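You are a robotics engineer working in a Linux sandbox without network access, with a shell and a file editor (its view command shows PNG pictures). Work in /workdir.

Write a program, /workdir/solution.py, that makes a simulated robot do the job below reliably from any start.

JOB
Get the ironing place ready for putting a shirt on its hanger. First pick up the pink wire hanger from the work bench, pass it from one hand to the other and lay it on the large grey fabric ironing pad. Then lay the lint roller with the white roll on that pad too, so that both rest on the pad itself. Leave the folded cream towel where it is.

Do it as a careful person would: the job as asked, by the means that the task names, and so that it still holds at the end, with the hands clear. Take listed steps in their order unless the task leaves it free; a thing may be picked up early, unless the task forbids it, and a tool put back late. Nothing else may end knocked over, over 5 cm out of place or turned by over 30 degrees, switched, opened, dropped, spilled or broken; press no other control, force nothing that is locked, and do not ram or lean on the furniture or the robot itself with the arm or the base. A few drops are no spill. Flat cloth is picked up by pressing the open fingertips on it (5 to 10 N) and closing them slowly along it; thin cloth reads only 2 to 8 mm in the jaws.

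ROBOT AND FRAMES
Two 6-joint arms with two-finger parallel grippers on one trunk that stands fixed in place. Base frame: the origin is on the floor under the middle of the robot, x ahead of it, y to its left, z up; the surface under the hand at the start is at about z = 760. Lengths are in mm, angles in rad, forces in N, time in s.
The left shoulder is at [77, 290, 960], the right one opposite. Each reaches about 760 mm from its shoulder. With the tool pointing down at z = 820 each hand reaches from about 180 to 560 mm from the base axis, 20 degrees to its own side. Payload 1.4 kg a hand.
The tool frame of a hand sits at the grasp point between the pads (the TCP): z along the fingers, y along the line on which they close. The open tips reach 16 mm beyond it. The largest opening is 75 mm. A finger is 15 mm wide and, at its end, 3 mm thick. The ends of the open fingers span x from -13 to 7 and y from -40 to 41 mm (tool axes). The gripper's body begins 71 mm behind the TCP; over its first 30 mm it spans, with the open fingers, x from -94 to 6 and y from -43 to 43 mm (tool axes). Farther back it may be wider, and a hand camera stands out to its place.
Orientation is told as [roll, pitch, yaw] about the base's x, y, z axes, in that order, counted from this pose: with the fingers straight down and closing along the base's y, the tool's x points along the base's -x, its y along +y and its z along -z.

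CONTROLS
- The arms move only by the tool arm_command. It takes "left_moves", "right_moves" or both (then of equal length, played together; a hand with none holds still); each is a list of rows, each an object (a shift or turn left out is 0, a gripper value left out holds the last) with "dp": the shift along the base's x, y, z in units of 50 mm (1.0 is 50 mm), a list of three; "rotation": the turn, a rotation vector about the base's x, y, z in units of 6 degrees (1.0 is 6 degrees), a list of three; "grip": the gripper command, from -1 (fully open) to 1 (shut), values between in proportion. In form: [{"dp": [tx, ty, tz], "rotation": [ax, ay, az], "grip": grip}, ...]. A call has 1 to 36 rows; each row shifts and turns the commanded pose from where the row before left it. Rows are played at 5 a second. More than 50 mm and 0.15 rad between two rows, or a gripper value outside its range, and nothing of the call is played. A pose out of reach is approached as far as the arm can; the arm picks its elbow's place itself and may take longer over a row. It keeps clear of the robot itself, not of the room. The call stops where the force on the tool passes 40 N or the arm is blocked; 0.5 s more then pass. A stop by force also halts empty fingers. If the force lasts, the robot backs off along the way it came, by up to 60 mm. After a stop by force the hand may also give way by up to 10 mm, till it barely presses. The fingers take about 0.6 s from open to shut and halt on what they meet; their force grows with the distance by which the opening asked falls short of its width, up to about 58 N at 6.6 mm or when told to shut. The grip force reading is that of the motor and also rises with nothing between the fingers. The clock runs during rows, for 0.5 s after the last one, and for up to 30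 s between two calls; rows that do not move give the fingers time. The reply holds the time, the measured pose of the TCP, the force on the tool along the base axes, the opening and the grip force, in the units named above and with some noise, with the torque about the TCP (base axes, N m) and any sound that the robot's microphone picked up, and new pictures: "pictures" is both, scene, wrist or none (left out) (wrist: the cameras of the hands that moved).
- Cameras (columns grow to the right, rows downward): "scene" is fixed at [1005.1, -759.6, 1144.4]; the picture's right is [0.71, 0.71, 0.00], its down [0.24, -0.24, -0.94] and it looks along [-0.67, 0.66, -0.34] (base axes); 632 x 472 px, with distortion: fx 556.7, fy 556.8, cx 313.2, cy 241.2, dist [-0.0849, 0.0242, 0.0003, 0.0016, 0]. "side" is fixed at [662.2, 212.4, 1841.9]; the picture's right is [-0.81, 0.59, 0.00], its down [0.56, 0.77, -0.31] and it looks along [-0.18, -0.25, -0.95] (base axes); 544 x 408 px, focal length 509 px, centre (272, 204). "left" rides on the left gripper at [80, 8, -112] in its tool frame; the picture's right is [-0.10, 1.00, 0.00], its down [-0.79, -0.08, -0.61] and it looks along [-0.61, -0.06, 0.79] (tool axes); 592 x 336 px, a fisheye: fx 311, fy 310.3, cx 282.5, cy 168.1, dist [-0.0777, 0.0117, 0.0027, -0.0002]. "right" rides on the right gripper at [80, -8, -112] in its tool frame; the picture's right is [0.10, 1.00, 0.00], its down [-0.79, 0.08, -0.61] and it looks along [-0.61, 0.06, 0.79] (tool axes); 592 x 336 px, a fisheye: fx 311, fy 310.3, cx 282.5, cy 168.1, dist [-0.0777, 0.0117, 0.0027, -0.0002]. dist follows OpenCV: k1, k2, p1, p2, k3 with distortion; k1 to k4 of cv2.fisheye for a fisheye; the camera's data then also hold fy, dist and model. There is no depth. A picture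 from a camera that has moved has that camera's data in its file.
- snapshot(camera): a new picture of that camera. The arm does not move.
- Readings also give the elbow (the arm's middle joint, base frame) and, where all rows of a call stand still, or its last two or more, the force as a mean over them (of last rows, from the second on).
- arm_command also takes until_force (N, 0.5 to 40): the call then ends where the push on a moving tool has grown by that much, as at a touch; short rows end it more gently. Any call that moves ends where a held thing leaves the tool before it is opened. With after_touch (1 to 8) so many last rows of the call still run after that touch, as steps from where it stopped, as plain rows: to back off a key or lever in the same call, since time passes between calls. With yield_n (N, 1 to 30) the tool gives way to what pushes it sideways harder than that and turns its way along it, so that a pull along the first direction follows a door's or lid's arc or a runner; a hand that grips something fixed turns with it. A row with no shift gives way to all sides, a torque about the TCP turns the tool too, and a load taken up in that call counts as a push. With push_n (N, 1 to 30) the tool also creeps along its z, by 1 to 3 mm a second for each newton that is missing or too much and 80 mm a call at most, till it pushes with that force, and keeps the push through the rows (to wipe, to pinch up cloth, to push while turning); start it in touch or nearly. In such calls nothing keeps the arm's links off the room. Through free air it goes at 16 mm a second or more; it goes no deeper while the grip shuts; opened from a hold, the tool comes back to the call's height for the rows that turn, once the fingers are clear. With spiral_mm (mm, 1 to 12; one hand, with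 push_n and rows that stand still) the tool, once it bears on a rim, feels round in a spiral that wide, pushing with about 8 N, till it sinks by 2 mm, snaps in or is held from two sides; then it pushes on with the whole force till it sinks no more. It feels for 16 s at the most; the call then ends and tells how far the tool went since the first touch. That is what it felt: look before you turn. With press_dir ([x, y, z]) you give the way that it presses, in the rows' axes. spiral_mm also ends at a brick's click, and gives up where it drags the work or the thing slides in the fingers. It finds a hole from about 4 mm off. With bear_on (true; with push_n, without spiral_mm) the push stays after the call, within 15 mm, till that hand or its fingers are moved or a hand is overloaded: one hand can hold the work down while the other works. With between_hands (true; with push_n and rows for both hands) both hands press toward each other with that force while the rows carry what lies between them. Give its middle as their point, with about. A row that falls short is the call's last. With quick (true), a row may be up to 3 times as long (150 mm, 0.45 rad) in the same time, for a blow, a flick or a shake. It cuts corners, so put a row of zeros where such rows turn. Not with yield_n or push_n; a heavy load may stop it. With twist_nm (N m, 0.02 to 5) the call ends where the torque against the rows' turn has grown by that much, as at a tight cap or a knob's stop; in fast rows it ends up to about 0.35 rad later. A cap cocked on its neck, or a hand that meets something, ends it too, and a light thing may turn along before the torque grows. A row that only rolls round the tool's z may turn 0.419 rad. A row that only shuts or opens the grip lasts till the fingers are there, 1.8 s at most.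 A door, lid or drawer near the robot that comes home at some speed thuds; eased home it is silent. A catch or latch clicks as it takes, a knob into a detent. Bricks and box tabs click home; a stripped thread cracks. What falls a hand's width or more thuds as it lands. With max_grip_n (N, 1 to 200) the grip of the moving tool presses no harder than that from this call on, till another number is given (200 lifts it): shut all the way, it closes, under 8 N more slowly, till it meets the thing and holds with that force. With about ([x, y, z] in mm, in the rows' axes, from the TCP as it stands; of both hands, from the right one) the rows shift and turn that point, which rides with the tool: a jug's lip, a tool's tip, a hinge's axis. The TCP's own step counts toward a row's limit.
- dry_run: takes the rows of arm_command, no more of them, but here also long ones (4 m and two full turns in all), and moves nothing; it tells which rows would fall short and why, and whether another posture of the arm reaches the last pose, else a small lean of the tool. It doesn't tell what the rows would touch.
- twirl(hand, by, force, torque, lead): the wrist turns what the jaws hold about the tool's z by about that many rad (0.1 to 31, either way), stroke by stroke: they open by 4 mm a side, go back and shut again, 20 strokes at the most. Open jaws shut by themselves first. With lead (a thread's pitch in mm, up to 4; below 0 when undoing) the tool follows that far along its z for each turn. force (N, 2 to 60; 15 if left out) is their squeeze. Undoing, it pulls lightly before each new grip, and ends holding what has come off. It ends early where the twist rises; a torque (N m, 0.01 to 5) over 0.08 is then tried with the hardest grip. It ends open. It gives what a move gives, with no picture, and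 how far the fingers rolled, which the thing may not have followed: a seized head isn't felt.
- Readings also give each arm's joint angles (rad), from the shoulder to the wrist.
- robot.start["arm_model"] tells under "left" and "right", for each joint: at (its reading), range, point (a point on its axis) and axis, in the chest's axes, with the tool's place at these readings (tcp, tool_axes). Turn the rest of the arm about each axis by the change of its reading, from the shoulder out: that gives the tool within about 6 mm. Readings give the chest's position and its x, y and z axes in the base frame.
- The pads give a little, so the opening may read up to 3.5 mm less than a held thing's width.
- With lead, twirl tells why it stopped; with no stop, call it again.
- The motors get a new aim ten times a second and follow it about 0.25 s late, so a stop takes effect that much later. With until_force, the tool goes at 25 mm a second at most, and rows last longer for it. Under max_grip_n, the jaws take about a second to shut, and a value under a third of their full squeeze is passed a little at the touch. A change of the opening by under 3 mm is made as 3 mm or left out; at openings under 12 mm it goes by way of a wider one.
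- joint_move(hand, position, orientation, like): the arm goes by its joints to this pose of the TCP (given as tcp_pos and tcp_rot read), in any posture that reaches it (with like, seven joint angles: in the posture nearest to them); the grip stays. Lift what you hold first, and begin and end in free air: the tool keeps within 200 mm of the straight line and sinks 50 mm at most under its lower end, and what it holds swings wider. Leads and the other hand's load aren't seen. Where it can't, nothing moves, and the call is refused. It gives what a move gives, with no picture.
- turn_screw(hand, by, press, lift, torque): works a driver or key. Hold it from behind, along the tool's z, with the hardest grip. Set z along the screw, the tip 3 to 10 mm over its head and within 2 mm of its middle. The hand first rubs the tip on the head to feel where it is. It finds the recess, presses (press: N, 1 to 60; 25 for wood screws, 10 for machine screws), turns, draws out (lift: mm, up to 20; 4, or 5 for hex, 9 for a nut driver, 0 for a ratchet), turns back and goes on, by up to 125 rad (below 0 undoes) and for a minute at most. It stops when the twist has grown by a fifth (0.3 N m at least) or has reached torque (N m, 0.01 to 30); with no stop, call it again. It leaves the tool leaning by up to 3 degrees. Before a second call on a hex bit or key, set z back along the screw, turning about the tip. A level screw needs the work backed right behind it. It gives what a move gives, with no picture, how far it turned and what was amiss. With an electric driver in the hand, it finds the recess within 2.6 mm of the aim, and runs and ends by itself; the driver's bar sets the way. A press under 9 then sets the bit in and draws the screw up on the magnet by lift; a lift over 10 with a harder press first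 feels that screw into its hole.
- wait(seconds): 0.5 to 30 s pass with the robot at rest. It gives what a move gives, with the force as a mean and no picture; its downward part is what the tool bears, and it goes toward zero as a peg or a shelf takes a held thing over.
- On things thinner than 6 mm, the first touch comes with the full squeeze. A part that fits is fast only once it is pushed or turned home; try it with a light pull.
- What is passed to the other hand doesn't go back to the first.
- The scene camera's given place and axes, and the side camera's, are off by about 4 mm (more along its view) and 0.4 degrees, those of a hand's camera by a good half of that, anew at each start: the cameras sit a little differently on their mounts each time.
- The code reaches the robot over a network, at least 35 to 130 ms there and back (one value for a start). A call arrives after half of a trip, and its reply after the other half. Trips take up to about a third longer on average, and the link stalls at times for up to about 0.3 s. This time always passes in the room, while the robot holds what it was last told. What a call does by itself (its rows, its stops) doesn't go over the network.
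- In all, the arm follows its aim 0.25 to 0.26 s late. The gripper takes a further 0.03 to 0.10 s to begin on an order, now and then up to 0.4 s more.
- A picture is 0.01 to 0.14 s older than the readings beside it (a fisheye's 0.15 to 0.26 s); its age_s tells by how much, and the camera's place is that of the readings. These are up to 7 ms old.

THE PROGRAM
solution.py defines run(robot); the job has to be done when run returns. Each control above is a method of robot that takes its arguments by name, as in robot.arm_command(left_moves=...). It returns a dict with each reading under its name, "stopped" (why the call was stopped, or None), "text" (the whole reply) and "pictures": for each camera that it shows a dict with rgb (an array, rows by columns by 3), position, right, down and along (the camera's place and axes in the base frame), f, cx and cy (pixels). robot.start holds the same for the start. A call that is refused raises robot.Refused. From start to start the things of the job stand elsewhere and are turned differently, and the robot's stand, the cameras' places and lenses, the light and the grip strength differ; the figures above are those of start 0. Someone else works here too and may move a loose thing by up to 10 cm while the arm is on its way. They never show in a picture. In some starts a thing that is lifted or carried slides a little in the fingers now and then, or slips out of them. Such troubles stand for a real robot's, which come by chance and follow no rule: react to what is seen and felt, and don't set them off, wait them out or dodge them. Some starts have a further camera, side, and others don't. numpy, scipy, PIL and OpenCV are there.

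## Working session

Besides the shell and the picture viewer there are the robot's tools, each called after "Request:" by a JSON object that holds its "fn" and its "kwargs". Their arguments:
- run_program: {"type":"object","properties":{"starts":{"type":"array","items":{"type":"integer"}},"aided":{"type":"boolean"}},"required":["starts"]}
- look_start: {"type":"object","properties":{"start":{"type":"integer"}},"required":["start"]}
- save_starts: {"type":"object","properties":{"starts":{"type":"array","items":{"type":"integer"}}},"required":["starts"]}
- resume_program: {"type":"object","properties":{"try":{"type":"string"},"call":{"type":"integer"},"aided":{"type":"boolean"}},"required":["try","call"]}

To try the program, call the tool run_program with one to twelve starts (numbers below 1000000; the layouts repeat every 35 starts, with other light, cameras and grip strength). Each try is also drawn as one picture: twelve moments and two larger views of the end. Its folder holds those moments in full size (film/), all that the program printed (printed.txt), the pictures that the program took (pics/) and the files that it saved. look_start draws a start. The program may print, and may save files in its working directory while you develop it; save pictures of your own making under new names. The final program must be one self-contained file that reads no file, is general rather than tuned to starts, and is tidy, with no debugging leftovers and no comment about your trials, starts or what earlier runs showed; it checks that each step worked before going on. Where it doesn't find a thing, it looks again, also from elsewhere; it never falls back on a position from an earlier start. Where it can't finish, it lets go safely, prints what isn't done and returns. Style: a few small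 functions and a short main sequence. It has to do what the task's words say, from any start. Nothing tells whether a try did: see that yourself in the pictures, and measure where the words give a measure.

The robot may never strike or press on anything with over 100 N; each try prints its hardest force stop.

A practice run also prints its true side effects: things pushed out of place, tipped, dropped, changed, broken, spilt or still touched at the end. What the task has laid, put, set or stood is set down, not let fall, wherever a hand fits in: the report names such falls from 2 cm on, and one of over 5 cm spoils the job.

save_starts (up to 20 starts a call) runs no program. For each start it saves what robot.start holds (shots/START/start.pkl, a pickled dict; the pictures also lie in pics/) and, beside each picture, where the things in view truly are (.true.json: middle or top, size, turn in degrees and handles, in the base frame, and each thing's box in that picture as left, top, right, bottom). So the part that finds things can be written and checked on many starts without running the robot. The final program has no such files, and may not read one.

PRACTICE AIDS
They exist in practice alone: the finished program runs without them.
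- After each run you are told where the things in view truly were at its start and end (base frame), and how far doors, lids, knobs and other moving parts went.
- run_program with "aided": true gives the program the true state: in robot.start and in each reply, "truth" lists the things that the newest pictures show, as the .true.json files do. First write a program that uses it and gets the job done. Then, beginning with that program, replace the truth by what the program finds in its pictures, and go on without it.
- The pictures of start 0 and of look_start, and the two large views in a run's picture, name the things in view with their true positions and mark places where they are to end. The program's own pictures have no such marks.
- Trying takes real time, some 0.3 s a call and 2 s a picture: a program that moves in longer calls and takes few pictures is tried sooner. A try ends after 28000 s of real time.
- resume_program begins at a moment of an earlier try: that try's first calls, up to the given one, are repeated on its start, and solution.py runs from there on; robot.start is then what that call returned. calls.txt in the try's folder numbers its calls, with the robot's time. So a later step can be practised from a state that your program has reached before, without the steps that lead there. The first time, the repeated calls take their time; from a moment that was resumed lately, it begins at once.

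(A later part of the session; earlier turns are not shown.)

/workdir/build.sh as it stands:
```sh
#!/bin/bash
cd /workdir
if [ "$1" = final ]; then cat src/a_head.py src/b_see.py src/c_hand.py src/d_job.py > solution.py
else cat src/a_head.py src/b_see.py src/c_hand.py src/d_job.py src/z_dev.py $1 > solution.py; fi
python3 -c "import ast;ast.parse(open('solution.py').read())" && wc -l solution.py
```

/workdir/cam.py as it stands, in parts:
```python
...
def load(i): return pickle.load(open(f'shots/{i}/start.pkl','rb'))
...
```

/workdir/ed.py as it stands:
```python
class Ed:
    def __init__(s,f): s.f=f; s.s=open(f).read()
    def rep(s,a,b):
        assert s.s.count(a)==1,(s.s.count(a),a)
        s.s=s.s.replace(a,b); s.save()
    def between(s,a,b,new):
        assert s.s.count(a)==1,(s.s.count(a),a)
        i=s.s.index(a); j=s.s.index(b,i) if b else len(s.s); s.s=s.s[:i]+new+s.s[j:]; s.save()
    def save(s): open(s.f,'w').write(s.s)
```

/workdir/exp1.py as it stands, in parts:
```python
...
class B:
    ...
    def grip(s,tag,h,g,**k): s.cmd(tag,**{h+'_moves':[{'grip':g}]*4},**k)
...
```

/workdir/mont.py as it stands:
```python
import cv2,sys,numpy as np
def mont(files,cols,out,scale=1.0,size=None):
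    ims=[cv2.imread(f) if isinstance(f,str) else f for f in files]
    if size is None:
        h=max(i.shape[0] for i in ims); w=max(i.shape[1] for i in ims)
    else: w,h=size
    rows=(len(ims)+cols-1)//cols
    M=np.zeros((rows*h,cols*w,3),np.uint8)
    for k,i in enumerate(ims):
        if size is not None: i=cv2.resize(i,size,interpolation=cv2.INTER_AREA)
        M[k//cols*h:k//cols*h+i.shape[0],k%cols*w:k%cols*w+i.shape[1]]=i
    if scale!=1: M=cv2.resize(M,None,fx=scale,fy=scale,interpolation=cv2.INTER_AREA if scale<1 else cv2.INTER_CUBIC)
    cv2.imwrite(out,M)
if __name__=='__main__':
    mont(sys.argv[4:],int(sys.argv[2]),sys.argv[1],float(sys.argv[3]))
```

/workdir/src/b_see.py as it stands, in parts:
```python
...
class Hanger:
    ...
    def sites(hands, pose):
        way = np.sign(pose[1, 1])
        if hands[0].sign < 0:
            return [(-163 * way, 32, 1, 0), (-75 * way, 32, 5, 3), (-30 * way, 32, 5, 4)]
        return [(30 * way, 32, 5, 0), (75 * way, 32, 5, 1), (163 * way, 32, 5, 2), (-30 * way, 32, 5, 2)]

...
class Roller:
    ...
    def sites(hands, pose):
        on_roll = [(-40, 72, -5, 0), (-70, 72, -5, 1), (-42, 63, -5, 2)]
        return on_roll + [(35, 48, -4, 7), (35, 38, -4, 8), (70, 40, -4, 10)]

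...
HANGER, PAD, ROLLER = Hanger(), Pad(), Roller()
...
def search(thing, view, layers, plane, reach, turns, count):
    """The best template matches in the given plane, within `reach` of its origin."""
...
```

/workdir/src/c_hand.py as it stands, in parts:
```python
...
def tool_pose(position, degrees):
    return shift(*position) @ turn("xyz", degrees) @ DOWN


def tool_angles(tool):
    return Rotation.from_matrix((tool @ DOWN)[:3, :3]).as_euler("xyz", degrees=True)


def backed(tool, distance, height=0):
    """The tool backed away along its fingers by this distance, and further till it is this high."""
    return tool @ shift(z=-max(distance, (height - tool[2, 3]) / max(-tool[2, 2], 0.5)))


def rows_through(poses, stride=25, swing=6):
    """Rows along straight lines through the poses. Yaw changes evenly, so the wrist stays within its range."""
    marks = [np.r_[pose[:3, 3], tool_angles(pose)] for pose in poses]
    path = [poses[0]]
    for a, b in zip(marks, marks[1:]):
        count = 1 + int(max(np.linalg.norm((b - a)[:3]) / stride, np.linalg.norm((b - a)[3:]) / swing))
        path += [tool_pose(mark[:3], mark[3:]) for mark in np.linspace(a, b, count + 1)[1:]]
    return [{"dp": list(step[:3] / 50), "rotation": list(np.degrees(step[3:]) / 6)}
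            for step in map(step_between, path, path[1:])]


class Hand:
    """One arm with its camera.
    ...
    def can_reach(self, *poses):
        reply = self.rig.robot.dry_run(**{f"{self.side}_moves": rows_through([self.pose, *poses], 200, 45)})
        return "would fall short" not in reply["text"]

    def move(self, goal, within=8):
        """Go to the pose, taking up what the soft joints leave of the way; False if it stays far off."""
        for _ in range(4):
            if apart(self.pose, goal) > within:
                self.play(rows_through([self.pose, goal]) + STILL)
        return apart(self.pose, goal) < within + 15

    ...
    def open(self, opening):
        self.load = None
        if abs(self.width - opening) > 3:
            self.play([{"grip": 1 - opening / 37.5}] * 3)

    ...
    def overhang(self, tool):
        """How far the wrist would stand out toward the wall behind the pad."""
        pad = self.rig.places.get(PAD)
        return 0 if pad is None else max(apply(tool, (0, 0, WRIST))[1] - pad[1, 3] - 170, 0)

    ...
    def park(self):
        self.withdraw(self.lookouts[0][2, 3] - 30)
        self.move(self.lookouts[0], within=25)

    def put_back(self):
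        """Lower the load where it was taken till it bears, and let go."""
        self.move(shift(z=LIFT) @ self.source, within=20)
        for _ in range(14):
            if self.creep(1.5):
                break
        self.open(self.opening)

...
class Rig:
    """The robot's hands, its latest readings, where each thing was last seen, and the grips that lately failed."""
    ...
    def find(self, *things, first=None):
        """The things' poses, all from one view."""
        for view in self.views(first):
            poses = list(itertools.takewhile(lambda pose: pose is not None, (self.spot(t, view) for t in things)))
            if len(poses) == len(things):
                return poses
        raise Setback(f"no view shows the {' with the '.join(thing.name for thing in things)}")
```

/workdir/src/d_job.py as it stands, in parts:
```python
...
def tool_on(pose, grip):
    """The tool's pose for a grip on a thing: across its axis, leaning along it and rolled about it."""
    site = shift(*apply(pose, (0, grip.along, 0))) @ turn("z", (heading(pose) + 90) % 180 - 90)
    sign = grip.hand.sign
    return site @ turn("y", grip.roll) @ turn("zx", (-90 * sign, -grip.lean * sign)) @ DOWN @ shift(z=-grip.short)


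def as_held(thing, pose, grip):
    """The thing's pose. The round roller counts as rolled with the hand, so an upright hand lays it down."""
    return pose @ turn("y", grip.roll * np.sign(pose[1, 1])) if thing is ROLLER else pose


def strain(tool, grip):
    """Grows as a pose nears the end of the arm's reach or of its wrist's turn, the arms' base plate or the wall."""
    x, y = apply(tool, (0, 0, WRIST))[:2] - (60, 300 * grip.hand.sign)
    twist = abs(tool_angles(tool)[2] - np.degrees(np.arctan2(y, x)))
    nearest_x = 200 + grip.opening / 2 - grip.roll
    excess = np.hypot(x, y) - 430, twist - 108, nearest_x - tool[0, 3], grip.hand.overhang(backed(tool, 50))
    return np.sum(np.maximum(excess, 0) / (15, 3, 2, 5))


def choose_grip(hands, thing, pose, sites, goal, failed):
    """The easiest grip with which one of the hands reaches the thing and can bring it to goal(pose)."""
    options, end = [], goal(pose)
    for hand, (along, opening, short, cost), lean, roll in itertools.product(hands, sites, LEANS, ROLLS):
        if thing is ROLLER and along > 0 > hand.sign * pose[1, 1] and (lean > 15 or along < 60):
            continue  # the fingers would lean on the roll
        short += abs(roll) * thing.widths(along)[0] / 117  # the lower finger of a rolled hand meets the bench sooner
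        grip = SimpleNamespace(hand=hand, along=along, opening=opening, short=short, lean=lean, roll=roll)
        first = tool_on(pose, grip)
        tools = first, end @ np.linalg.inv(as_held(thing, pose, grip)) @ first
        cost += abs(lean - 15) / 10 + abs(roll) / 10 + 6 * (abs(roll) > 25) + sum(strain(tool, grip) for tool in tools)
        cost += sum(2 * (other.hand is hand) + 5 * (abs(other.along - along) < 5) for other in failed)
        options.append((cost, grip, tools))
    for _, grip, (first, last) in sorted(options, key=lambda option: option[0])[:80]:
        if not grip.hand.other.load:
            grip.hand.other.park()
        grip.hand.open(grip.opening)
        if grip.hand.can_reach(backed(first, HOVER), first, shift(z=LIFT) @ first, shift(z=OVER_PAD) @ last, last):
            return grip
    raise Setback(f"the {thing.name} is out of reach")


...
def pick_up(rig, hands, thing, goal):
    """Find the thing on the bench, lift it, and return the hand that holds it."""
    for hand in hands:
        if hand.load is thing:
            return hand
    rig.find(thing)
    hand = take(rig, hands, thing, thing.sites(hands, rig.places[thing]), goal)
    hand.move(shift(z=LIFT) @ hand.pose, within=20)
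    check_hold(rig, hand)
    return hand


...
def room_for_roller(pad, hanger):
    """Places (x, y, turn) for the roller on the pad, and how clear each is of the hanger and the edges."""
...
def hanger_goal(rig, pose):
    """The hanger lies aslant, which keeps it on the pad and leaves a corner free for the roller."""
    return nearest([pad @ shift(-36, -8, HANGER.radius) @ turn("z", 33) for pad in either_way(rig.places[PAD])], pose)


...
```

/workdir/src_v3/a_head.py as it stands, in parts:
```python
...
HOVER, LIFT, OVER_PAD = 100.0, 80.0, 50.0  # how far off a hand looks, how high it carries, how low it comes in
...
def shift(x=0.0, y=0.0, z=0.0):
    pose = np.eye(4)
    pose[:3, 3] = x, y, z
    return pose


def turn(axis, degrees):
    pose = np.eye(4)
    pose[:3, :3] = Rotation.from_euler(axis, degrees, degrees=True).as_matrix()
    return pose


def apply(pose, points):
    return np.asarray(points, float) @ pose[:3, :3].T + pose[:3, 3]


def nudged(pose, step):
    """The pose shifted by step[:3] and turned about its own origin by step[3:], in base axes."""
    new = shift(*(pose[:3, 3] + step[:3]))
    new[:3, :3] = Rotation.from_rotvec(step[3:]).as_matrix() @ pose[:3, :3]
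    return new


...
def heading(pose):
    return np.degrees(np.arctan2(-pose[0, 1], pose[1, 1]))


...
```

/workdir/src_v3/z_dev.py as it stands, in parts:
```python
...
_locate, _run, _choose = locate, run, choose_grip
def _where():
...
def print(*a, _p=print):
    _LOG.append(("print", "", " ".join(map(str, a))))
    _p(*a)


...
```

View /workdir/runs/022_start1030/film.png

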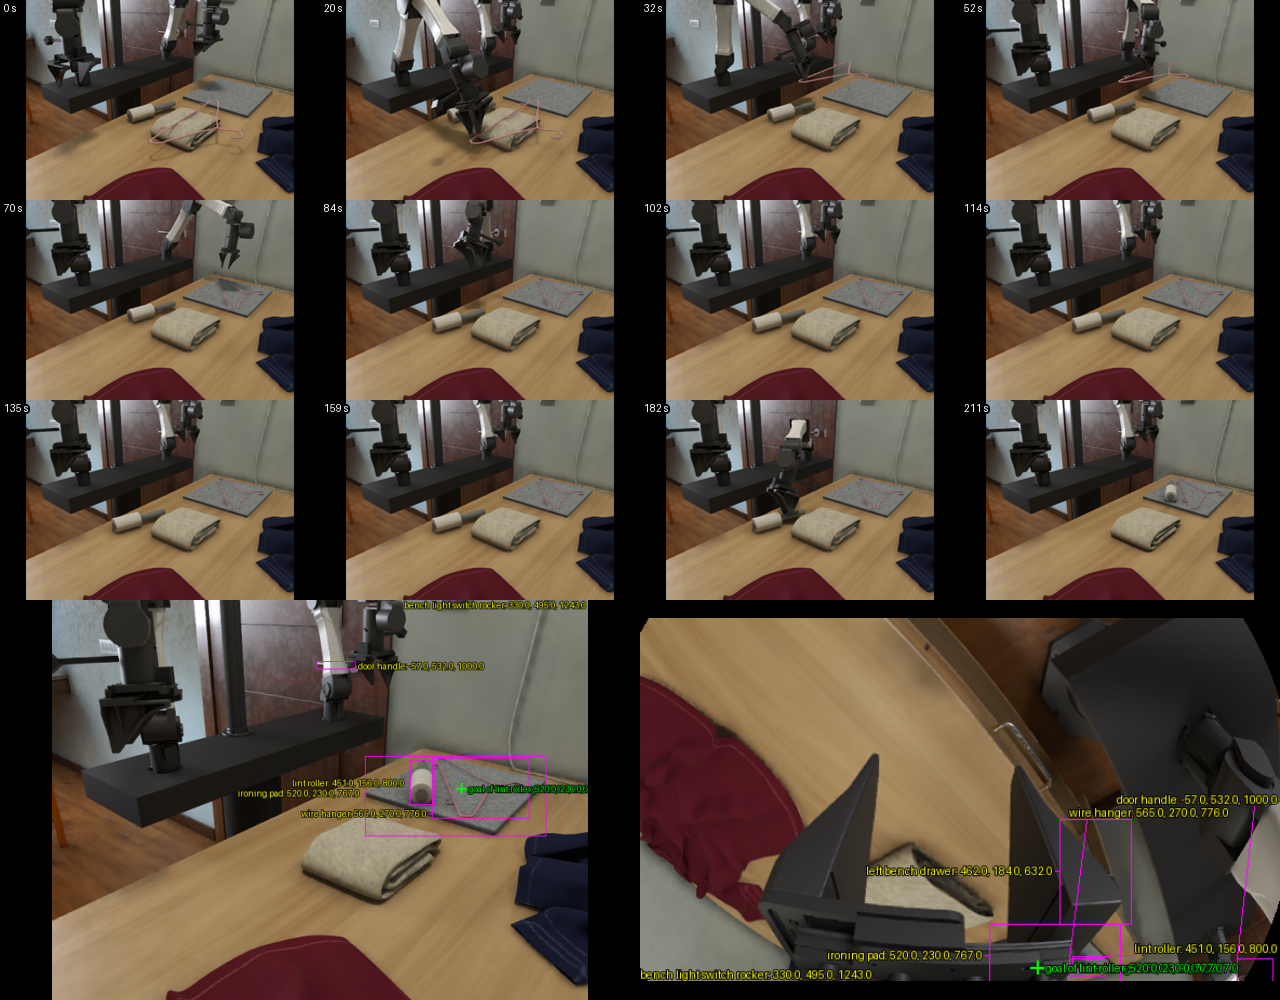

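```bash
cd /workdir && cat > t20.py <<'EOF'
from lg import *
import re
from collections import defaultdict
D=defaultdict(list)
for d in sorted(glob.glob('runs/01[4-9]_*')+glob.glob('runs/02[01]_*')):
    try: L=pickle.load(open(d+'/log.pkl','rb'))
    except Exception: continue
    read=dict(L[0][2])
    for e in L[1:]:
        if e[0]=='arm_command': read.update(e[2])
        if e[0]!='dry_run': continue
        k=list(e[3])[0]; side=k.split('_')[0]; sign=1 if side=='left' else -1
        p=tool_pose(read[side+'_tcp_pos'],np.degrees(read[side+'_tcp_rot']))
        m=re.search(r'short: row ([\d, ]+) \(row (\d+): (.*?); short by ([\d.]+) mm',e[2]['text'])
        for i,row in enumerate(e[3][k],1):
            p=nudged(p,np.r_[np.array(row['dp'])*50,np.radians(np.array(row['rotation'])*6)])
            x,y=apply(p,(0,0,-260))[:2]-(60,300*sign)
            tw=abs(tool_angles(p)[2]-np.degrees(np.arctan2(y,x)))
            roll=np.degrees(np.arcsin(np.clip(np.abs(p[2,1]),0,1)))*np.sign(-p[0,2] if abs(p[2,1])>.05 else 0)
            nx=200+read[side+'_width']/2-roll-p[0,3]
            bad=m and int(m.group(2))==i
            if p[2,3]<835: D[m.group(3)[:28] if bad else 'ok'].append((np.hypot(x,y),tw,nx,roll))
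            if bad: break
for k,v in D.items():
    v=np.array(v); print(k,len(v))
    for j,n in enumerate(('hyp','twist','nx')): print('   ',n,np.percentile(v[:,j],[0,5,25,50,75,95,99,100]).round())
EOF
python3 t20.py
```

```text
ok 1040
    hyp [111. 190. 246. 347. 416. 449. 483. 529.]
    twist [  0.  17.  45.  76. 101. 112. 114. 124.]
    nx [-323. -250. -182.  -98.   -3.   10.   12.   13.]
the arm would meet the robot 716
    hyp [ 98. 141. 184. 223. 430. 469. 484. 487.]
    twist [  2.  18.  22.  76.  92. 115. 122. 124.]
    nx [-4. 11. 15. 22. 28. 36. 38. 45.]
the arm would meet the other 150
    hyp [144. 147. 198. 275. 324. 444. 469. 473.]
    twist [ 39.  45.  77.  85.  95. 113. 123. 124.]
    nx [-244. -222. -171.  -42.   -5.   16.   27.   35.]
the arm can't take that pose 2
    hyp [517. 517. 519. 522. 524. 526. 526. 526.]
    twist [71. 71. 74. 78. 82. 86. 86. 86.]
    nx [-249. -245. -230. -211. -192. -177. -173. -173.]
```

```bash
cd /workdir && python3 - <<'EOF'
from ed import Ed
d=Ed('src/d_job.py')
d.between('def as_held(','def strain(','''def as_held(thing, pose, grip):
    """The thing's pose. The round roller counts as rolled with a hand tipped outward, which so may right itself."""
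    return pose @ turn("y", max(grip.roll, 0) * np.sign(pose[1, 1])) if thing is ROLLER else pose


''')
d.rep("""    excess = np.hypot(x, y) - 430, twist - 108, nearest_x - tool[0, 3], grip.hand.overhang(backed(tool, 50))
    return np.sum(np.maximum(excess, 0) / (15, 3, 2, 5))
""","""    excess = np.maximum((np.hypot(x, y) - 430, twist - 108, nearest_x - tool[0, 3]), 0)
    beyond_reach = np.any(excess > (55, 10, 14))
    return np.sum(excess / (15, 3, 2)) + 30 * beyond_reach + grip.hand.overhang(backed(tool, 50)) / 5
""")
EOF
cat > src/x4.py <<'EOF'

def _experiment(robot):
    rig = Rig(robot)
    for hand in rig.hands:
        hand.park()
    pad, = rig.find(PAD)
    r0, = rig.find(ROLLER)
    hanger = hanger_goal(rig, shift())
    spots, clearance = room_for_roller(pad, hanger)
    def goal(pose):
        swing = np.abs((spots[:, 2] + heading(pad) - heading(pose) + 180) % 360 - 180)
        x, y, angle = spots[np.argmax(np.minimum(clearance, 25) - swing / 15 - 100 * (swing > 80))]
        return pad @ shift(x, y, ROLLER.radius) @ turn("z", angle)
    count = [0]
    can = Hand.can_reach
    def _can(self, *p):
        count[0] += 1
        return can(self, *p)
    Hand.can_reach = _can
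    out = []
    for dx, dy in ((0, 0), (0, -100), (-15, -95), (35, -92), (0, 100), (-40, -60)):
        pose = shift(dx, dy) @ r0
        pose[0, 3] = max(pose[0, 3], pad[0, 3] - 178)
        count[0] = 0
        try:
            g = choose_grip(rig.hands, ROLLER, pose, ROLLER.sites(0, 0), goal, [])
            out.append(f"{pose[0,3]:.0f},{pose[1,3]:.0f}:{g.hand.side[0]}({g.along},{g.opening},l{g.lean},r{g.roll})#{count[0]}")
        except Setback:
            out.append(f"{pose[0,3]:.0f},{pose[1,3]:.0f}:NONE")
    print(f"h{heading(r0):.0f}", *out)
EOF
./build.sh src/x4.py; python3 - <<'EOF'
import json,glob
for s in range(35):
    T=json.load(open(glob.glob(f'/workdir/shots/{s}/**/*scene.true.json',recursive=True)[0])); T=T.get('things',T) if isinstance(T,dict) else T; T={t['name']:t for t in T}
    r=T.get('lint roller'); p=T.get('ironing pad')
    print(s,[int(v) for v in p['middle'][:2]],r and ([int(v) for v in r['middle'][:2]],[v for k,v in r.items() if 'turn' in k]),end=' | ')
EOF
```

```text
991 solution.pyTraceback (most recent call last):
  File "<stdin>", line 5, in <module>
KeyError: 'middle'
```

Request:
{"fn": "run_program", "kwargs": {"starts": [155,140,146,9,158,143,174], "aided": true}}

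```text
start 155: the program ran to its end; ended at 10 s after 10 calls; force stops 0; side effects: none; picture: runs/023_start155/film.png
truly, at the start (base frame, mm): wire hanger middle [634.0, -200.0, 818.0], turned 90.0 degrees; ironing pad middle [520.0, 230.0, 767.0], turned 90.0 degrees; lint roller middle [368.0, -180.0, 786.0], turned -106.0 degrees; left bench drawer middle [462.0, 183.0, 632.0], slid to 0.0 (shut 0.0, open 330.0); bench light switch rocker middle [330.0, 495.0, 1243.0], turned to 7.0 degrees (shut -7.0, open 7.0); folded hand towel middle [545.0, -191.0, 787.0], turned 90.0 degrees; middle bench drawer middle [462.0, -270.0, 632.0], slid to 0.0 (shut 0.0, open 330.0)
truly, at the end (base frame, mm): wire hanger middle [634.0, -200.0, 818.0], turned 90.0 degrees; ironing pad middle [520.0, 230.0, 767.0], turned 90.0 degrees; lint roller middle [368.0, -180.0, 786.0], turned -106.0 degrees; bench light switch rocker middle [330.0, 495.0, 1243.0], turned to 7.0 degrees (shut -7.0, open 7.0); door handle middle [-57.0, 532.0, 1000.0], turned to -0.0 degrees (shut 0.0, open 40.0); left bench drawer middle [462.0, 183.0, 632.0], slid to 0.0 (shut 0.0, open 330.0)
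truly, parts that move: left bench drawer slides from 0 (shut) to 330 (open) mm: 0 at the start, 0 to 0 on the way, 0 at the end; bench light switch rocker turns from -7 (shut) to 7 (open) degrees: 7 at the start, 7 to 7 on the way, 7 at the end; middle bench drawer slides from 0 (shut) to 330 (open) mm: 0 at the start, 0 to 0 on the way, 0 at the end; door handle turns from 0 (shut) to 40 (open) degrees: -0 at the start, -0 to -0 on the way, -0 at the end
h-16 371,-174:l(-40,72,l30,r-20)#1 371,-274:r(-40,72,l22,r-20)#1 356,-269:r(-40,72,l22,r-20)#1 406,-266:r(-40,72,l22,r-20)#1 371,-74:l(-40,72,l15,r-10)#1 341,-234:r(-40,72,l22,r-20)#1

start 140: the program ran to its end; ended at 9 s after 10 calls; force stops 0; side effects: none; picture: runs/023_start140/film.png
truly, at the start (base frame, mm): wire hanger middle [634.0, -200.0, 818.0], turned 90.0 degrees; ironing pad middle [520.0, 230.0, 767.0], turned 90.0 degrees; lint roller middle [401.0, -156.0, 786.0], turned 90.0 degrees; left bench drawer middle [462.0, 183.0, 632.0], slid to 0.0 (shut 0.0, open 330.0); iron cord middle [637.0, 471.0, 916.0]; bench light switch rocker middle [330.0, 495.0, 1243.0], turned to 7.0 degrees (shut -7.0, open 7.0); folded hand towel middle [545.0, -191.0, 787.0], turned 90.0 degrees
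truly, at the end (base frame, mm): wire hanger middle [634.0, -200.0, 818.0], turned 90.0 degrees; ironing pad middle [520.0, 230.0, 767.0], turned 90.0 degrees; lint roller middle [401.0, -156.0, 786.0], turned 90.0 degrees; bench light switch rocker middle [330.0, 495.0, 1243.0], turned to 7.0 degrees (shut -7.0, open 7.0); door handle middle [-57.0, 532.0, 1000.0], turned to -0.0 degrees (shut 0.0, open 40.0); left bench drawer middle [462.0, 183.0, 632.0], slid to 0.0 (shut 0.0, open 330.0)
truly, parts that move: left bench drawer slides from 0 (shut) to 330 (open) mm: 0 at the start, 0 to 0 on the way, 0 at the end; bench light switch rocker turns from -7 (shut) to 7 (open) degrees: 7 at the start, 7 to 7 on the way, 7 at the end; door handle turns from 0 (shut) to 40 (open) degrees: -0 at the start, -0 to -0 on the way, -0 at the end
h-180 407,-152:l(-40,72,l15,r-20)#1 407,-252:l(-70,72,l30,r-20)#1 392,-247:l(-70,72,l30,r-20)#1 442,-244:l(-70,72,l30,r-20)#1 407,-52:l(-40,72,l15,r0)#1 367,-212:l(-40,72,l30,r-10)#1

start 146: the program ran to its end; ended at 10 s after 10 calls; force stops 0; side effects: none; picture: runs/023_start146/film.png
truly, at the start (base frame, mm): wire hanger middle [634.0, -200.0, 818.0], turned 90.0 degrees; ironing pad middle [520.0, 230.0, 767.0], turned 90.0 degrees; lint roller middle [392.0, -125.0, 786.0], turned -94.0 degrees; left bench drawer middle [462.0, 183.0, 632.0], slid to 0.0 (shut 0.0, open 330.0); bench light switch rocker middle [330.0, 495.0, 1243.0], turned to 7.0 degrees (shut -7.0, open 7.0); iron cord middle [637.0, 471.0, 916.0]; folded hand towel middle [545.0, -191.0, 787.0], turned 90.0 degrees; middle bench drawer middle [462.0, -270.0, 632.0], slid to 0.0 (shut 0.0, open 330.0)
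truly, at the end (base frame, mm): wire hanger middle [634.0, -200.0, 818.0], turned 90.0 degrees; ironing pad middle [520.0, 230.0, 767.0], turned 90.0 degrees; lint roller middle [392.0, -125.0, 786.0], turned -94.0 degrees; bench light switch rocker middle [330.0, 495.0, 1243.0], turned to 7.0 degrees (shut -7.0, open 7.0); door handle middle [-57.0, 532.0, 1000.0], turned to -0.0 degrees (shut 0.0, open 40.0); left bench drawer middle [462.0, 183.0, 632.0], slid to 0.0 (shut 0.0, open 330.0)
truly, parts that move: left bench drawer slides from 0 (shut) to 330 (open) mm: 0 at the start, 0 to 0 on the way, 0 at the end; bench light switch rocker turns from -7 (shut) to 7 (open) degrees: 7 at the start, 7 to 7 on the way, 7 at the end; middle bench drawer slides from 0 (shut) to 330 (open) mm: 0 at the start, 0 to 0 on the way, 0 at the end; door handle turns from 0 (shut) to 40 (open) degrees: -0 at the start, -0 to -0 on the way, -0 at the end
h-3 383,-124:l(-40,72,l22,r-20)#1 383,-224:r(-40,72,l15,r-20)#1 368,-219:r(-40,72,l15,r-20)#1 418,-216:r(-40,72,l15,r-20)#1 383,-24:l(-40,72,l22,r0)#1 343,-184:l(-40,72,l30,r-20)#1

start 9: the program ran to its end; ended at 11 s after 12 calls; force stops 0; side effects: none; picture: runs/023_start9/film.png
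truly, at the start (base frame, mm): wire hanger middle [534.0, -250.0, 818.0], turned 90.0 degrees; ironing pad middle [420.0, 180.0, 767.0], turned 90.0 degrees; lint roller middle [266.0, -254.0, 786.0], turned 78.0 degrees; left bench drawer middle [362.0, 133.0, 632.0], slid to 0.0 (shut 0.0, open 330.0); folded hand towel middle [445.0, -241.0, 787.0], turned 90.0 degrees; iron cord middle [537.0, 421.0, 916.0]; middle bench drawer middle [362.0, -320.0, 632.0], slid to 0.0 (shut 0.0, open 330.0); bench light switch rocker middle [230.0, 445.0, 1243.0], turned to 7.0 degrees (shut -7.0, open 7.0)
truly, at the end (base frame, mm): wire hanger middle [534.0, -250.0, 818.0], turned 90.0 degrees; ironing pad middle [420.0, 180.0, 767.0], turned 90.0 degrees; lint roller middle [266.0, -254.0, 786.0], turned 78.0 degrees; bench light switch rocker middle [230.0, 445.0, 1243.0], turned to 7.0 degrees (shut -7.0, open 7.0); iron cord middle [537.0, 421.0, 916.0]; folded hand towel middle [445.0, -241.0, 787.0], turned 90.0 degrees; left bench drawer middle [362.0, 133.0, 632.0], slid to 0.0 (shut 0.0, open 330.0); middle bench drawer middle [362.0, -320.0, 632.0], slid to 0.0 (shut 0.0, open 330.0); door handle middle [-157.0, 482.0, 1000.0], turned to -0.0 degrees (shut 0.0, open 40.0); iron plug middle [480.0, 448.0, 1300.0], turned 0.0 degrees
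truly, parts that move: left bench drawer slides from 0 (shut) to 330 (open) mm: 0 at the start, 0 to 0 on the way, 0 at the end; middle bench drawer slides from 0 (shut) to 330 (open) mm: 0 at the start, 0 to 0 on the way, 0 at the end; bench light switch rocker turns from -7 (shut) to 7 (open) degrees: 7 at the start, 7 to 7 on the way, 7 at the end; door handle turns from 0 (shut) to 40 (open) degrees: -0 at the start, -0 to -0 on the way, -0 at the end
h168 265,-254:r(-40,72,l22,r-10)#2 265,-354:r(-40,72,l15,r-10)#1 250,-349:r(-40,72,l15,r-10)#1 300,-346:r(-40,72,l15,r-10)#2 265,-154:l(-40,72,l15,r0)#1 240,-314:r(-40,72,l22,r-10)#1

start 158: the program ran to its end; ended at 157 s after 270 calls; force stops 0; side effects: none; picture: runs/023_start158/film.png
truly, at the start (base frame, mm): wire hanger middle [484.0, -250.0, 818.0], turned 90.0 degrees; ironing pad middle [370.0, 180.0, 767.0], turned 90.0 degrees; lint roller middle [207.0, -185.0, 786.0], turned 91.0 degrees; folded hand towel middle [395.0, -241.0, 787.0], turned 90.0 degrees; iron cord middle [487.0, 421.0, 916.0]; bench light switch rocker middle [180.0, 445.0, 1243.0], turned to 7.0 degrees (shut -7.0, open 7.0)
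truly, at the end (base frame, mm): wire hanger middle [484.0, -250.0, 818.0], turned 90.0 degrees; ironing pad middle [370.0, 180.0, 767.0], turned 90.0 degrees; lint roller middle [207.0, -185.0, 786.0], turned 91.0 degrees; iron cord middle [487.0, 421.0, 916.0]; bench light switch rocker middle [180.0, 445.0, 1243.0], turned to 7.0 degrees (shut -7.0, open 7.0); folded hand towel middle [395.0, -241.0, 787.0], turned 90.0 degrees; iron plug middle [430.0, 448.0, 1300.0], turned 0.0 degrees
truly, parts that move: bench light switch rocker turns from -7 (shut) to 7 (open) degrees: 7 at the start, 7 to 7 on the way, 7 at the end
h-180 205,-183:l(-42,63,l15,r20)#1 205,-283:r(-42,63,l30,r20)#1 190,-278:NONE 240,-275:r(-40,72,l30,r0)#3 205,-83:l(-42,63,l15,r20)#1 190,-243:NONE

start 143: the program ran to its end; ended at 195 s after 287 calls; force stops 0; side effects: none; picture: runs/023_start143/film.png
truly, at the start (base frame, mm): wire hanger middle [484.0, -100.0, 818.0], turned 90.0 degrees; ironing pad middle [370.0, 330.0, 767.0], turned 90.0 degrees; lint roller middle [207.0, -111.0, 786.0], turned -81.0 degrees; folded hand towel middle [395.0, -91.0, 787.0], turned 90.0 degrees; iron cord middle [487.0, 571.0, 916.0]; right bench drawer middle [313.0, -623.0, 632.0], slid to 0.0 (shut 0.0, open 330.0)
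truly, at the end (base frame, mm): wire hanger middle [484.0, -100.0, 818.0], turned 90.0 degrees; ironing pad middle [370.0, 330.0, 767.0], turned 90.0 degrees; lint roller middle [207.0, -111.0, 786.0], turned -81.0 degrees; right bench drawer middle [313.0, -623.0, 632.0], slid to 0.0 (shut 0.0, open 330.0); iron cord middle [487.0, 571.0, 916.0]; bench light switch rocker middle [180.0, 595.0, 1243.0], turned to 7.0 degrees (shut -7.0, open 7.0); folded hand towel middle [395.0, -91.0, 787.0], turned 90.0 degrees
truly, parts that move: right bench drawer slides from 0 (shut) to 330 (open) mm: 0 at the start, 0 to 0 on the way, 0 at the end; bench light switch rocker turns from -7 (shut) to 7 (open) degrees: 7 at the start, 7 to 7 on the way, 7 at the end
h9 202,-105:l(-70,72,l22,r20)#1 202,-205:l(-42,63,l30,r20)#1 187,-200:NONE 237,-197:l(-40,72,l30,r0)#1 202,-5:l(-70,72,l15,r20)#1 187,-165:NONE

start 174: the program ran to its end; ended at 12 s after 12 calls; force stops 0; side effects: none; picture: runs/023_start174/film.png
truly, at the start (base frame, mm): wire hanger middle [484.0, -250.0, 818.0], turned 90.0 degrees; ironing pad middle [370.0, 180.0, 767.0], turned 90.0 degrees; lint roller middle [224.0, -204.0, 786.0], turned 93.0 degrees; folded hand towel middle [395.0, -241.0, 787.0], turned 90.0 degrees; middle bench drawer middle [312.0, -320.0, 632.0], slid to 0.0 (shut 0.0, open 330.0); iron cord middle [487.0, 421.0, 916.0]
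truly, at the end (base frame, mm): wire hanger middle [484.0, -250.0, 818.0], turned 90.0 degrees; ironing pad middle [370.0, 180.0, 767.0], turned 90.0 degrees; lint roller middle [224.0, -204.0, 786.0], turned 93.0 degrees; iron cord middle [487.0, 421.0, 916.0]; bench light switch rocker middle [180.0, 445.0, 1243.0], turned to 7.0 degrees (shut -7.0, open 7.0); folded hand towel middle [395.0, -241.0, 787.0], turned 90.0 degrees; middle bench drawer middle [312.0, -320.0, 632.0], slid to 0.0 (shut 0.0, open 330.0); iron plug middle [430.0, 448.0, 1300.0], turned 0.0 degrees
truly, parts that move: middle bench drawer slides from 0 (shut) to 330 (open) mm: 0 at the start, 0 to 0 on the way, 0 at the end; bench light switch rocker turns from -7 (shut) to 7 (open) degrees: 7 at the start, 7 to 7 on the way, 7 at the end
h-178 230,-204:l(-40,72,l22,r10)#1 230,-304:r(-40,72,l22,r10)#1 215,-299:r(-40,72,l30,r20)#1 265,-296:r(-40,72,l22,r0)#2 230,-104:l(-40,72,l15,r10)#1 199,-264:r(35,38,l15,r20)#1
```

```bash
cd /workdir && cat > src/x5.py <<'EOF'

def _experiment(robot):
    rig = Rig(robot)
    for hand in rig.hands:
        hand.park()
    hand = rig.right
    for opening in (38, 31):
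        hand.open(opening)
        out = []
        for roll, lean, z in ((10, 8, 786), (15, 8, 786), (20, 8, 786), (20, 15, 786), (20, 15, 796), (20, 15, 806), (30, 15, 786), (30, 15, 796), (40, 15, 790)):
            g = SimpleNamespace(hand=hand, along=0, opening=opening, short=0, lean=lean, roll=roll)
            lo, hi = 165, 213
            for _ in range(6):
                x = (lo + hi) / 2
                t = tool_on(shift(x, -280, z), g)
                if hand.can_reach(backed(t, 60), t): hi = x
                else: lo = x
            out.append(f"r{roll}l{lean}z{z}:{hi:.0f}")
        print(opening, *out)
EOF
./build.sh src/x5.py
```

```text
980 solution.py
```

Request:
{"fn": "run_program", "kwargs": {"starts": [158], "aided": true}}

```text
start 158: the program ran to its end; ended at 17 s after 112 calls; force stops 0; side effects: none; picture: runs/024_start158/film.png
truly, at the start (base frame, mm): wire hanger middle [484.0, -250.0, 818.0], turned 90.0 degrees; ironing pad middle [370.0, 180.0, 767.0], turned 90.0 degrees; lint roller middle [207.0, -185.0, 786.0], turned 91.0 degrees; folded hand towel middle [395.0, -241.0, 787.0], turned 90.0 degrees; iron cord middle [487.0, 421.0, 916.0]; bench light switch rocker middle [180.0, 445.0, 1243.0], turned to 7.0 degrees (shut -7.0, open 7.0)
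truly, at the end (base frame, mm): wire hanger middle [484.0, -250.0, 818.0], turned 90.0 degrees; ironing pad middle [370.0, 180.0, 767.0], turned 90.0 degrees; lint roller middle [207.0, -185.0, 786.0], turned 91.0 degrees; iron cord middle [487.0, 421.0, 916.0]; bench light switch rocker middle [180.0, 445.0, 1243.0], turned to 7.0 degrees (shut -7.0, open 7.0); folded hand towel middle [395.0, -241.0, 787.0], turned 90.0 degrees; iron plug middle [430.0, 448.0, 1300.0], turned 0.0 degrees
truly, parts that move: bench light switch rocker turns from -7 (shut) to 7 (open) degrees: 7 at the start, 7 to 7 on the way, 7 at the end
38 r10l8z786:199 r15l8z786:194 r20l8z786:188 r20l15z786:188 r20l15z796:189 r20l15z806:190 r30l15z786:187 r30l15z796:190 r40l15z790:189
31 r10l8z786:196 r15l8z786:190 r20l8z786:184 r20l15z786:185 r20l15z796:186 r20l15z806:187 r30l15z786:183 r30l15z796:187 r40l15z790:185
```

```bash
cd /workdir && python3 - <<'EOF'
from ed import Ed
d=Ed('src/d_job.py')
d.rep("shift(z=LIFT) @ first,","lifted(first),")
d.rep("hand.move(shift(z=LIFT) @ hand.pose, within=20)","hand.move(lifted(hand.pose), within=20)")
c=Ed('src/c_hand.py')
c.rep('''def rows_through(''','''def lifted(tool):
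    """The tool raised for carrying. Fingers that point back at the robot's base are drawn away from it as well."""
    return shift(x=LIFT * max(-tool[0, 2], 0), z=LIFT) @ tool


def rows_through(''')
c.rep("self.move(shift(z=LIFT) @ self.source, within=20)","self.move(lifted(self.source), within=20)")
b=Ed('src/b_see.py')
b.rep("(35, 38, -4, 8), (70, 40, -4, 10)]","(35, 38, -4, 8), (70, 40, -4, 10), (25, 31, -4, 12)]")
EOF
sed -i 's/for dx, dy in (.*/for dx, dy in ((0, 0), (-9, -95), (-12, -95), (-15, -95), (-18, -60)):/; s/pad\[0, 3\] - 178/0/' src/x4.py; ./build.sh src/x4.py
```

```text
996 solution.py
```

Request:
{"fn": "run_program", "kwargs": {"starts": [158,143], "aided": true}}

```text
start 158: the program ran to its end; ended at 14 s after 17 calls; force stops 0; side effects: none; picture: runs/025_start158/film.png
truly, at the start (base frame, mm): wire hanger middle [484.0, -250.0, 818.0], turned 90.0 degrees; ironing pad middle [370.0, 180.0, 767.0], turned 90.0 degrees; lint roller middle [207.0, -185.0, 786.0], turned 91.0 degrees; folded hand towel middle [395.0, -241.0, 787.0], turned 90.0 degrees; iron cord middle [487.0, 421.0, 916.0]; bench light switch rocker middle [180.0, 445.0, 1243.0], turned to 7.0 degrees (shut -7.0, open 7.0)
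truly, at the end (base frame, mm): wire hanger middle [484.0, -250.0, 818.0], turned 90.0 degrees; ironing pad middle [370.0, 180.0, 767.0], turned 90.0 degrees; lint roller middle [207.0, -185.0, 786.0], turned 91.0 degrees; iron cord middle [487.0, 421.0, 916.0]; bench light switch rocker middle [180.0, 445.0, 1243.0], turned to 7.0 degrees (shut -7.0, open 7.0); folded hand towel middle [395.0, -241.0, 787.0], turned 90.0 degrees; iron plug middle [430.0, 448.0, 1300.0], turned 0.0 degrees
truly, parts that move: bench light switch rocker turns from -7 (shut) to 7 (open) degrees: 7 at the start, 7 to 7 on the way, 7 at the end
h-180 205,-183:l(-42,63,l15,r20)#1 196,-278:r(35,38,l15,r20)#1 193,-278:r(35,38,l15,r20)#1 190,-278:r(35,38,l15,r20)#1 187,-243:r(25,31,l15,r20)#6

start 143: the program ran to its end; ended at 302 s after 439 calls; force stops 0; side effects: none; picture: runs/025_start143/film.png
truly, at the start (base frame, mm): wire hanger middle [484.0, -100.0, 818.0], turned 90.0 degrees; ironing pad middle [370.0, 330.0, 767.0], turned 90.0 degrees; lint roller middle [207.0, -111.0, 786.0], turned -81.0 degrees; folded hand towel middle [395.0, -91.0, 787.0], turned 90.0 degrees; iron cord middle [487.0, 571.0, 916.0]; right bench drawer middle [313.0, -623.0, 632.0], slid to 0.0 (shut 0.0, open 330.0)
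truly, at the end (base frame, mm): wire hanger middle [484.0, -100.0, 818.0], turned 90.0 degrees; ironing pad middle [370.0, 330.0, 767.0], turned 90.0 degrees; lint roller middle [207.0, -111.0, 786.0], turned -81.0 degrees; right bench drawer middle [313.0, -623.0, 632.0], slid to 0.0 (shut 0.0, open 330.0); iron cord middle [487.0, 571.0, 916.0]; bench light switch rocker middle [180.0, 595.0, 1243.0], turned to 7.0 degrees (shut -7.0, open 7.0); folded hand towel middle [395.0, -91.0, 787.0], turned 90.0 degrees
truly, parts that move: right bench drawer slides from 0 (shut) to 330 (open) mm: 0 at the start, 0 to 0 on the way, 0 at the end; bench light switch rocker turns from -7 (shut) to 7 (open) degrees: 7 at the start, 7 to 7 on the way, 7 at the end
h9 202,-105:l(-70,72,l22,r20)#1 193,-200:l(25,31,l22,r20)#7 190,-200:NONE 187,-200:NONE 184,-165:NONE
```

```bash
cd /workdir && cat > src/x6.py <<'EOF'

def _experiment(robot):
    global pick_up
    todo = [1]
    pick = pick_up
    def pick_up(rig, hands, thing, goal):
        if thing is ROLLER and rig.places[PAD][0, 3] > 450:
            hands = [rig.right]
            todo.clear()
        return pick(rig, hands, thing, goal)
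    send = Hand.send
    def _send(self, rows, **options):
        where = (lambda: _where())()
        if todo and self.load is ROLLER and where.endswith("pick_up/move"):
            todo.clear()
            part = [dict(r) for r in rows[:-1]]
            part[-1]["grip"] = -0.9
            send(self, part + [{}, {}, {}, {"grip": 1}, {}, {}, {}])
            return False
        return send(self, rows, **options)
    Hand.send = _send
    _run(robot)
EOF
./build.sh src/x6.py
```

```text
988 solution.py
```

Request:
{"fn": "run_program", "kwargs": {"starts": [263,248,269,260,251,257], "aided": true}}

```text
start 263: the program ran to its end; ended at 1040 s after 1579 calls; force stops 0; side effects: lint roller was dropped, not set down; lint roller was let fall 7 cm into its place; picture: runs/026_start263/film.png
truly, at the start (base frame, mm): wire hanger middle [484.0, -250.0, 818.0], turned 90.0 degrees; ironing pad middle [370.0, 180.0, 767.0], turned 90.0 degrees; lint roller middle [207.0, -185.0, 786.0], turned 91.0 degrees; folded hand towel middle [395.0, -241.0, 787.0], turned 90.0 degrees; iron cord middle [487.0, 421.0, 916.0]
truly, at the end (base frame, mm): wire hanger middle [414.0, 222.0, 776.0], turned 124.0 degrees; ironing pad middle [370.0, 180.0, 767.0], turned 90.0 degrees; lint roller middle [184.0, -167.0, 786.0], turned 90.0 degrees; bench light switch rocker middle [180.0, 445.0, 1243.0], turned to 7.0 degrees (shut -7.0, open 7.0); iron cord middle [487.0, 421.0, 916.0]; folded hand towel middle [395.0, -241.0, 787.0], turned 90.0 degrees
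truly, parts that move: bench light switch rocker turns from -7 (shut) to 7 (open) degrees: 7 at the start, 7 to 7 on the way, 7 at the end
Setback: the roller slipped out of the left hand.
Setback: the roller is out of reach.
Setback: the roller is out of reach.
Setback: the roller is out of reach.
Setback: the roller is out of reach.
Setback: the roller is out of reach.
Setback: the roller is out of reach.
Setback: the roller is out of reach.
Setback: the roller is out of reach.
Setback: the roller is out of reach.
Setback: the roller is out of reach.
Setback: the roller is out of reach.
Not done: lay the lint roller on the pad

start 248: the program ran to its end; ended at 1278 s after 1841 calls; force stops 0; side effects: lint roller was dropped, not set down; lint roller was let fall 5 cm into its place; picture: runs/026_start248/film.png
truly, at the start (base frame, mm): wire hanger middle [484.0, -100.0, 818.0], turned 90.0 degrees; ironing pad middle [370.0, 330.0, 767.0], turned 90.0 degrees; lint roller middle [207.0, -111.0, 786.0], turned -81.0 degrees; folded hand towel middle [395.0, -91.0, 787.0], turned 90.0 degrees; iron cord middle [487.0, 571.0, 916.0]
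truly, at the end (base frame, mm): wire hanger middle [411.0, 372.0, 776.0], turned 123.0 degrees; ironing pad middle [370.0, 330.0, 767.0], turned 90.0 degrees; lint roller middle [197.0, -112.0, 786.0], turned -96.0 degrees; iron cord middle [487.0, 571.0, 916.0]; bench light switch rocker middle [180.0, 595.0, 1243.0], turned to 7.0 degrees (shut -7.0, open 7.0)
truly, parts that move: bench light switch rocker turns from -7 (shut) to 7 (open) degrees: 7 at the start, 7 to 7 on the way, 7 at the end
Setback: the roller slipped out of the left hand.
Setback: the roller is out of reach.
Setback: the roller is out of reach.
Setback: the roller is out of reach.
Setback: the roller is out of reach.
Setback: the roller is out of reach.
Setback: the roller is out of reach.
Setback: the roller is out of reach.
Setback: the roller is out of reach.
Setback: the roller is out of reach.
Setback: the roller is out of reach.
Setback: the roller is out of reach.
Not done: lay the lint roller on the pad

start 269: the program ran to its end; ended at 140 s after 94 calls; force stops 0; side effects: none; picture: runs/026_start269/film.png
truly, at the start (base frame, mm): wire hanger middle [484.0, -200.0, 818.0], turned 90.0 degrees; ironing pad middle [370.0, 230.0, 767.0], turned 90.0 degrees; lint roller middle [213.0, -117.0, 786.0], turned 79.0 degrees; folded hand towel middle [395.0, -191.0, 787.0], turned 90.0 degrees; iron cord middle [487.0, 471.0, 916.0]; bench light switch rocker middle [180.0, 495.0, 1243.0], turned to 7.0 degrees (shut -7.0, open 7.0)
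truly, at the end (base frame, mm): wire hanger middle [416.0, 277.0, 776.0], turned 124.0 degrees; ironing pad middle [370.0, 230.0, 767.0], turned 90.0 degrees; lint roller middle [307.0, 152.0, 800.0], turned 117.0 degrees; iron cord middle [487.0, 471.0, 916.0]; bench light switch rocker middle [180.0, 495.0, 1243.0], turned to 7.0 degrees (shut -7.0, open 7.0); folded hand towel middle [395.0, -191.0, 787.0], turned 90.0 degrees; iron plug middle [430.0, 498.0, 1300.0], turned 0.0 degrees
truly, parts that move: bench light switch rocker turns from -7 (shut) to 7 (open) degrees: 7 at the start, 7 to 7 on the way, 7 at the end
Setback: the roller slipped out of the left hand.
Done.

start 260: the program ran to its end; ended at 127 s after 76 calls; force stops 0; side effects: none; picture: runs/026_start260/film.png
truly, at the start (base frame, mm): wire hanger middle [634.0, -200.0, 818.0], turned 90.0 degrees; ironing pad middle [520.0, 230.0, 767.0], turned 90.0 degrees; lint roller middle [368.0, -180.0, 786.0], turned -106.0 degrees; left bench drawer middle [462.0, 183.0, 632.0], slid to 0.0 (shut 0.0, open 330.0); folded hand towel middle [545.0, -191.0, 787.0], turned 90.0 degrees
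truly, at the end (base frame, mm): wire hanger middle [565.0, 276.0, 776.0], turned 123.0 degrees; ironing pad middle [520.0, 230.0, 767.0], turned 90.0 degrees; lint roller middle [441.0, 180.0, 800.0], turned -63.0 degrees; bench light switch rocker middle [330.0, 495.0, 1243.0], turned to 7.0 degrees (shut -7.0, open 7.0); door handle middle [-57.0, 532.0, 1000.0], turned to -0.0 degrees (shut 0.0, open 40.0)
truly, parts that move: left bench drawer slides from 0 (shut) to 330 (open) mm: 0 at the start, 0 to 0 on the way, 0 at the end; bench light switch rocker turns from -7 (shut) to 7 (open) degrees: 7 at the start, 7 to 7 on the way, 7 at the end; door handle turns from 0 (shut) to 40 (open) degrees: -0 at the start, -0 to -0 on the way, -0 at the end; middle bench drawer slides from 0 (shut) to 330 (open) mm: 0 at the start, 0 to 0 on the way, 0 at the end; right bench drawer slides from 0 (shut) to 330 (open) mm: 0 at the start, 0 to 0 on the way, 0 at the end
Done.

start 251: the program ran to its end; ended at 152 s after 95 calls; force stops 0; side effects: none; picture: runs/026_start251/film.png
truly, at the start (base frame, mm): wire hanger middle [634.0, -200.0, 818.0], turned 90.0 degrees; ironing pad middle [520.0, 230.0, 767.0], turned 90.0 degrees; lint roller middle [392.0, -125.0, 786.0], turned -94.0 degrees; left bench drawer middle [462.0, 184.0, 632.0], slid to 0.0 (shut 0.0, open 330.0); folded hand towel middle [545.0, -191.0, 787.0], turned 90.0 degrees; bench light switch rocker middle [330.0, 495.0, 1243.0], turned to 7.0 degrees (shut -7.0, open 7.0)
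truly, at the end (base frame, mm): wire hanger middle [568.0, 275.0, 776.0], turned 123.0 degrees; ironing pad middle [520.0, 230.0, 767.0], turned 90.0 degrees; lint roller middle [445.0, 188.0, 800.0], turned -63.0 degrees; bench light switch rocker middle [330.0, 495.0, 1243.0], turned to 7.0 degrees (shut -7.0, open 7.0); door handle middle [-57.0, 532.0, 1000.0], turned to -0.0 degrees (shut 0.0, open 40.0); left bench drawer middle [462.0, 184.0, 632.0], slid to 0.0 (shut 0.0, open 330.0)
truly, parts that move: left bench drawer slides from 0 (shut) to 330 (open) mm: 0 at the start, 0 to 0 on the way, 0 at the end; bench light switch rocker turns from -7 (shut) to 7 (open) degrees: 7 at the start, 7 to 7 on the way, 7 at the end; middle bench drawer slides from 0 (shut) to 330 (open) mm: 0 at the start, 0 to 0 on the way, 0 at the end; right bench drawer slides from 0 (shut) to 330 (open) mm: 0 at the start, 0 to 0 on the way, 0 at the end; door handle turns from 0 (shut) to 40 (open) degrees: -0 at the start, -0 to -0 on the way, -0 at the end
Setback: the roller slipped out of the right hand.
Done.

start 257: the program ran to its end; ended at 636 s after 433 calls; force stops 0; side effects: none; picture: runs/026_start257/film.png
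truly, at the start (base frame, mm): wire hanger middle [584.0, -150.0, 818.0], turned 90.0 degrees; ironing pad middle [470.0, 280.0, 767.0], turned 90.0 degrees; lint roller middle [335.0, -89.0, 786.0], turned -95.0 degrees; left bench drawer middle [412.0, 233.0, 632.0], slid to 0.0 (shut 0.0, open 330.0); iron cord middle [587.0, 521.0, 916.0]; folded hand towel middle [495.0, -141.0, 787.0], turned 90.0 degrees; middle bench drawer middle [412.0, -220.0, 632.0], slid to 0.0 (shut 0.0, open 330.0); right bench drawer middle [412.0, -673.0, 632.0], slid to 0.0 (shut 0.0, open 330.0); bench light switch rocker middle [280.0, 545.0, 1243.0], turned to 7.0 degrees (shut -7.0, open 7.0)
truly, at the end (base frame, mm): wire hanger middle [513.0, 326.0, 776.0], turned 123.0 degrees; ironing pad middle [470.0, 280.0, 767.0], turned 90.0 degrees; lint roller middle [394.0, 229.0, 800.0], turned -65.0 degrees; bench light switch rocker middle [280.0, 545.0, 1243.0], turned to 7.0 degrees (shut -7.0, open 7.0); left bench drawer middle [412.0, 233.0, 632.0], slid to 0.0 (shut 0.0, open 330.0); iron cord middle [587.0, 521.0, 916.0]; right bench drawer middle [412.0, -673.0, 632.0], slid to 0.0 (shut 0.0, open 330.0)
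truly, parts that move: left bench drawer slides from 0 (shut) to 330 (open) mm: 0 at the start, 0 to 0 on the way, 0 at the end; middle bench drawer slides from 0 (shut) to 330 (open) mm: 0 at the start, 0 to 0 on the way, 0 at the end; right bench drawer slides from 0 (shut) to 330 (open) mm: 0 at the start, 0 to 0 on the way, 0 at the end; bench light switch rocker turns from -7 (shut) to 7 (open) degrees: 7 at the start, 7 to 7 on the way, 7 at the end
Setback: the roller and the hanger don't both rest on the pad itself.
Setback: the roller and the hanger don't both rest on the pad itself.
Setback: the roller and the hanger don't both rest on the pad itself.
Setback: the roller and the hanger don't both rest on the pad itself.
Setback: the roller and the hanger don't both rest on the pad itself.
Setback: the roller and the hanger don't both rest on the pad itself.
Setback: the right hand doesn't see the roller.
Setback: the roller and the hanger don't both rest on the pad itself.
Setback: the roller and the hanger don't both rest on the pad itself.
Setback: the roller and the hanger don't both rest on the pad itself.
Setback: the roller and the hanger don't both rest on the pad itself.
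Setback: the roller and the hanger don't both rest on the pad itself.
Not done: lay the lint roller on the pad
```

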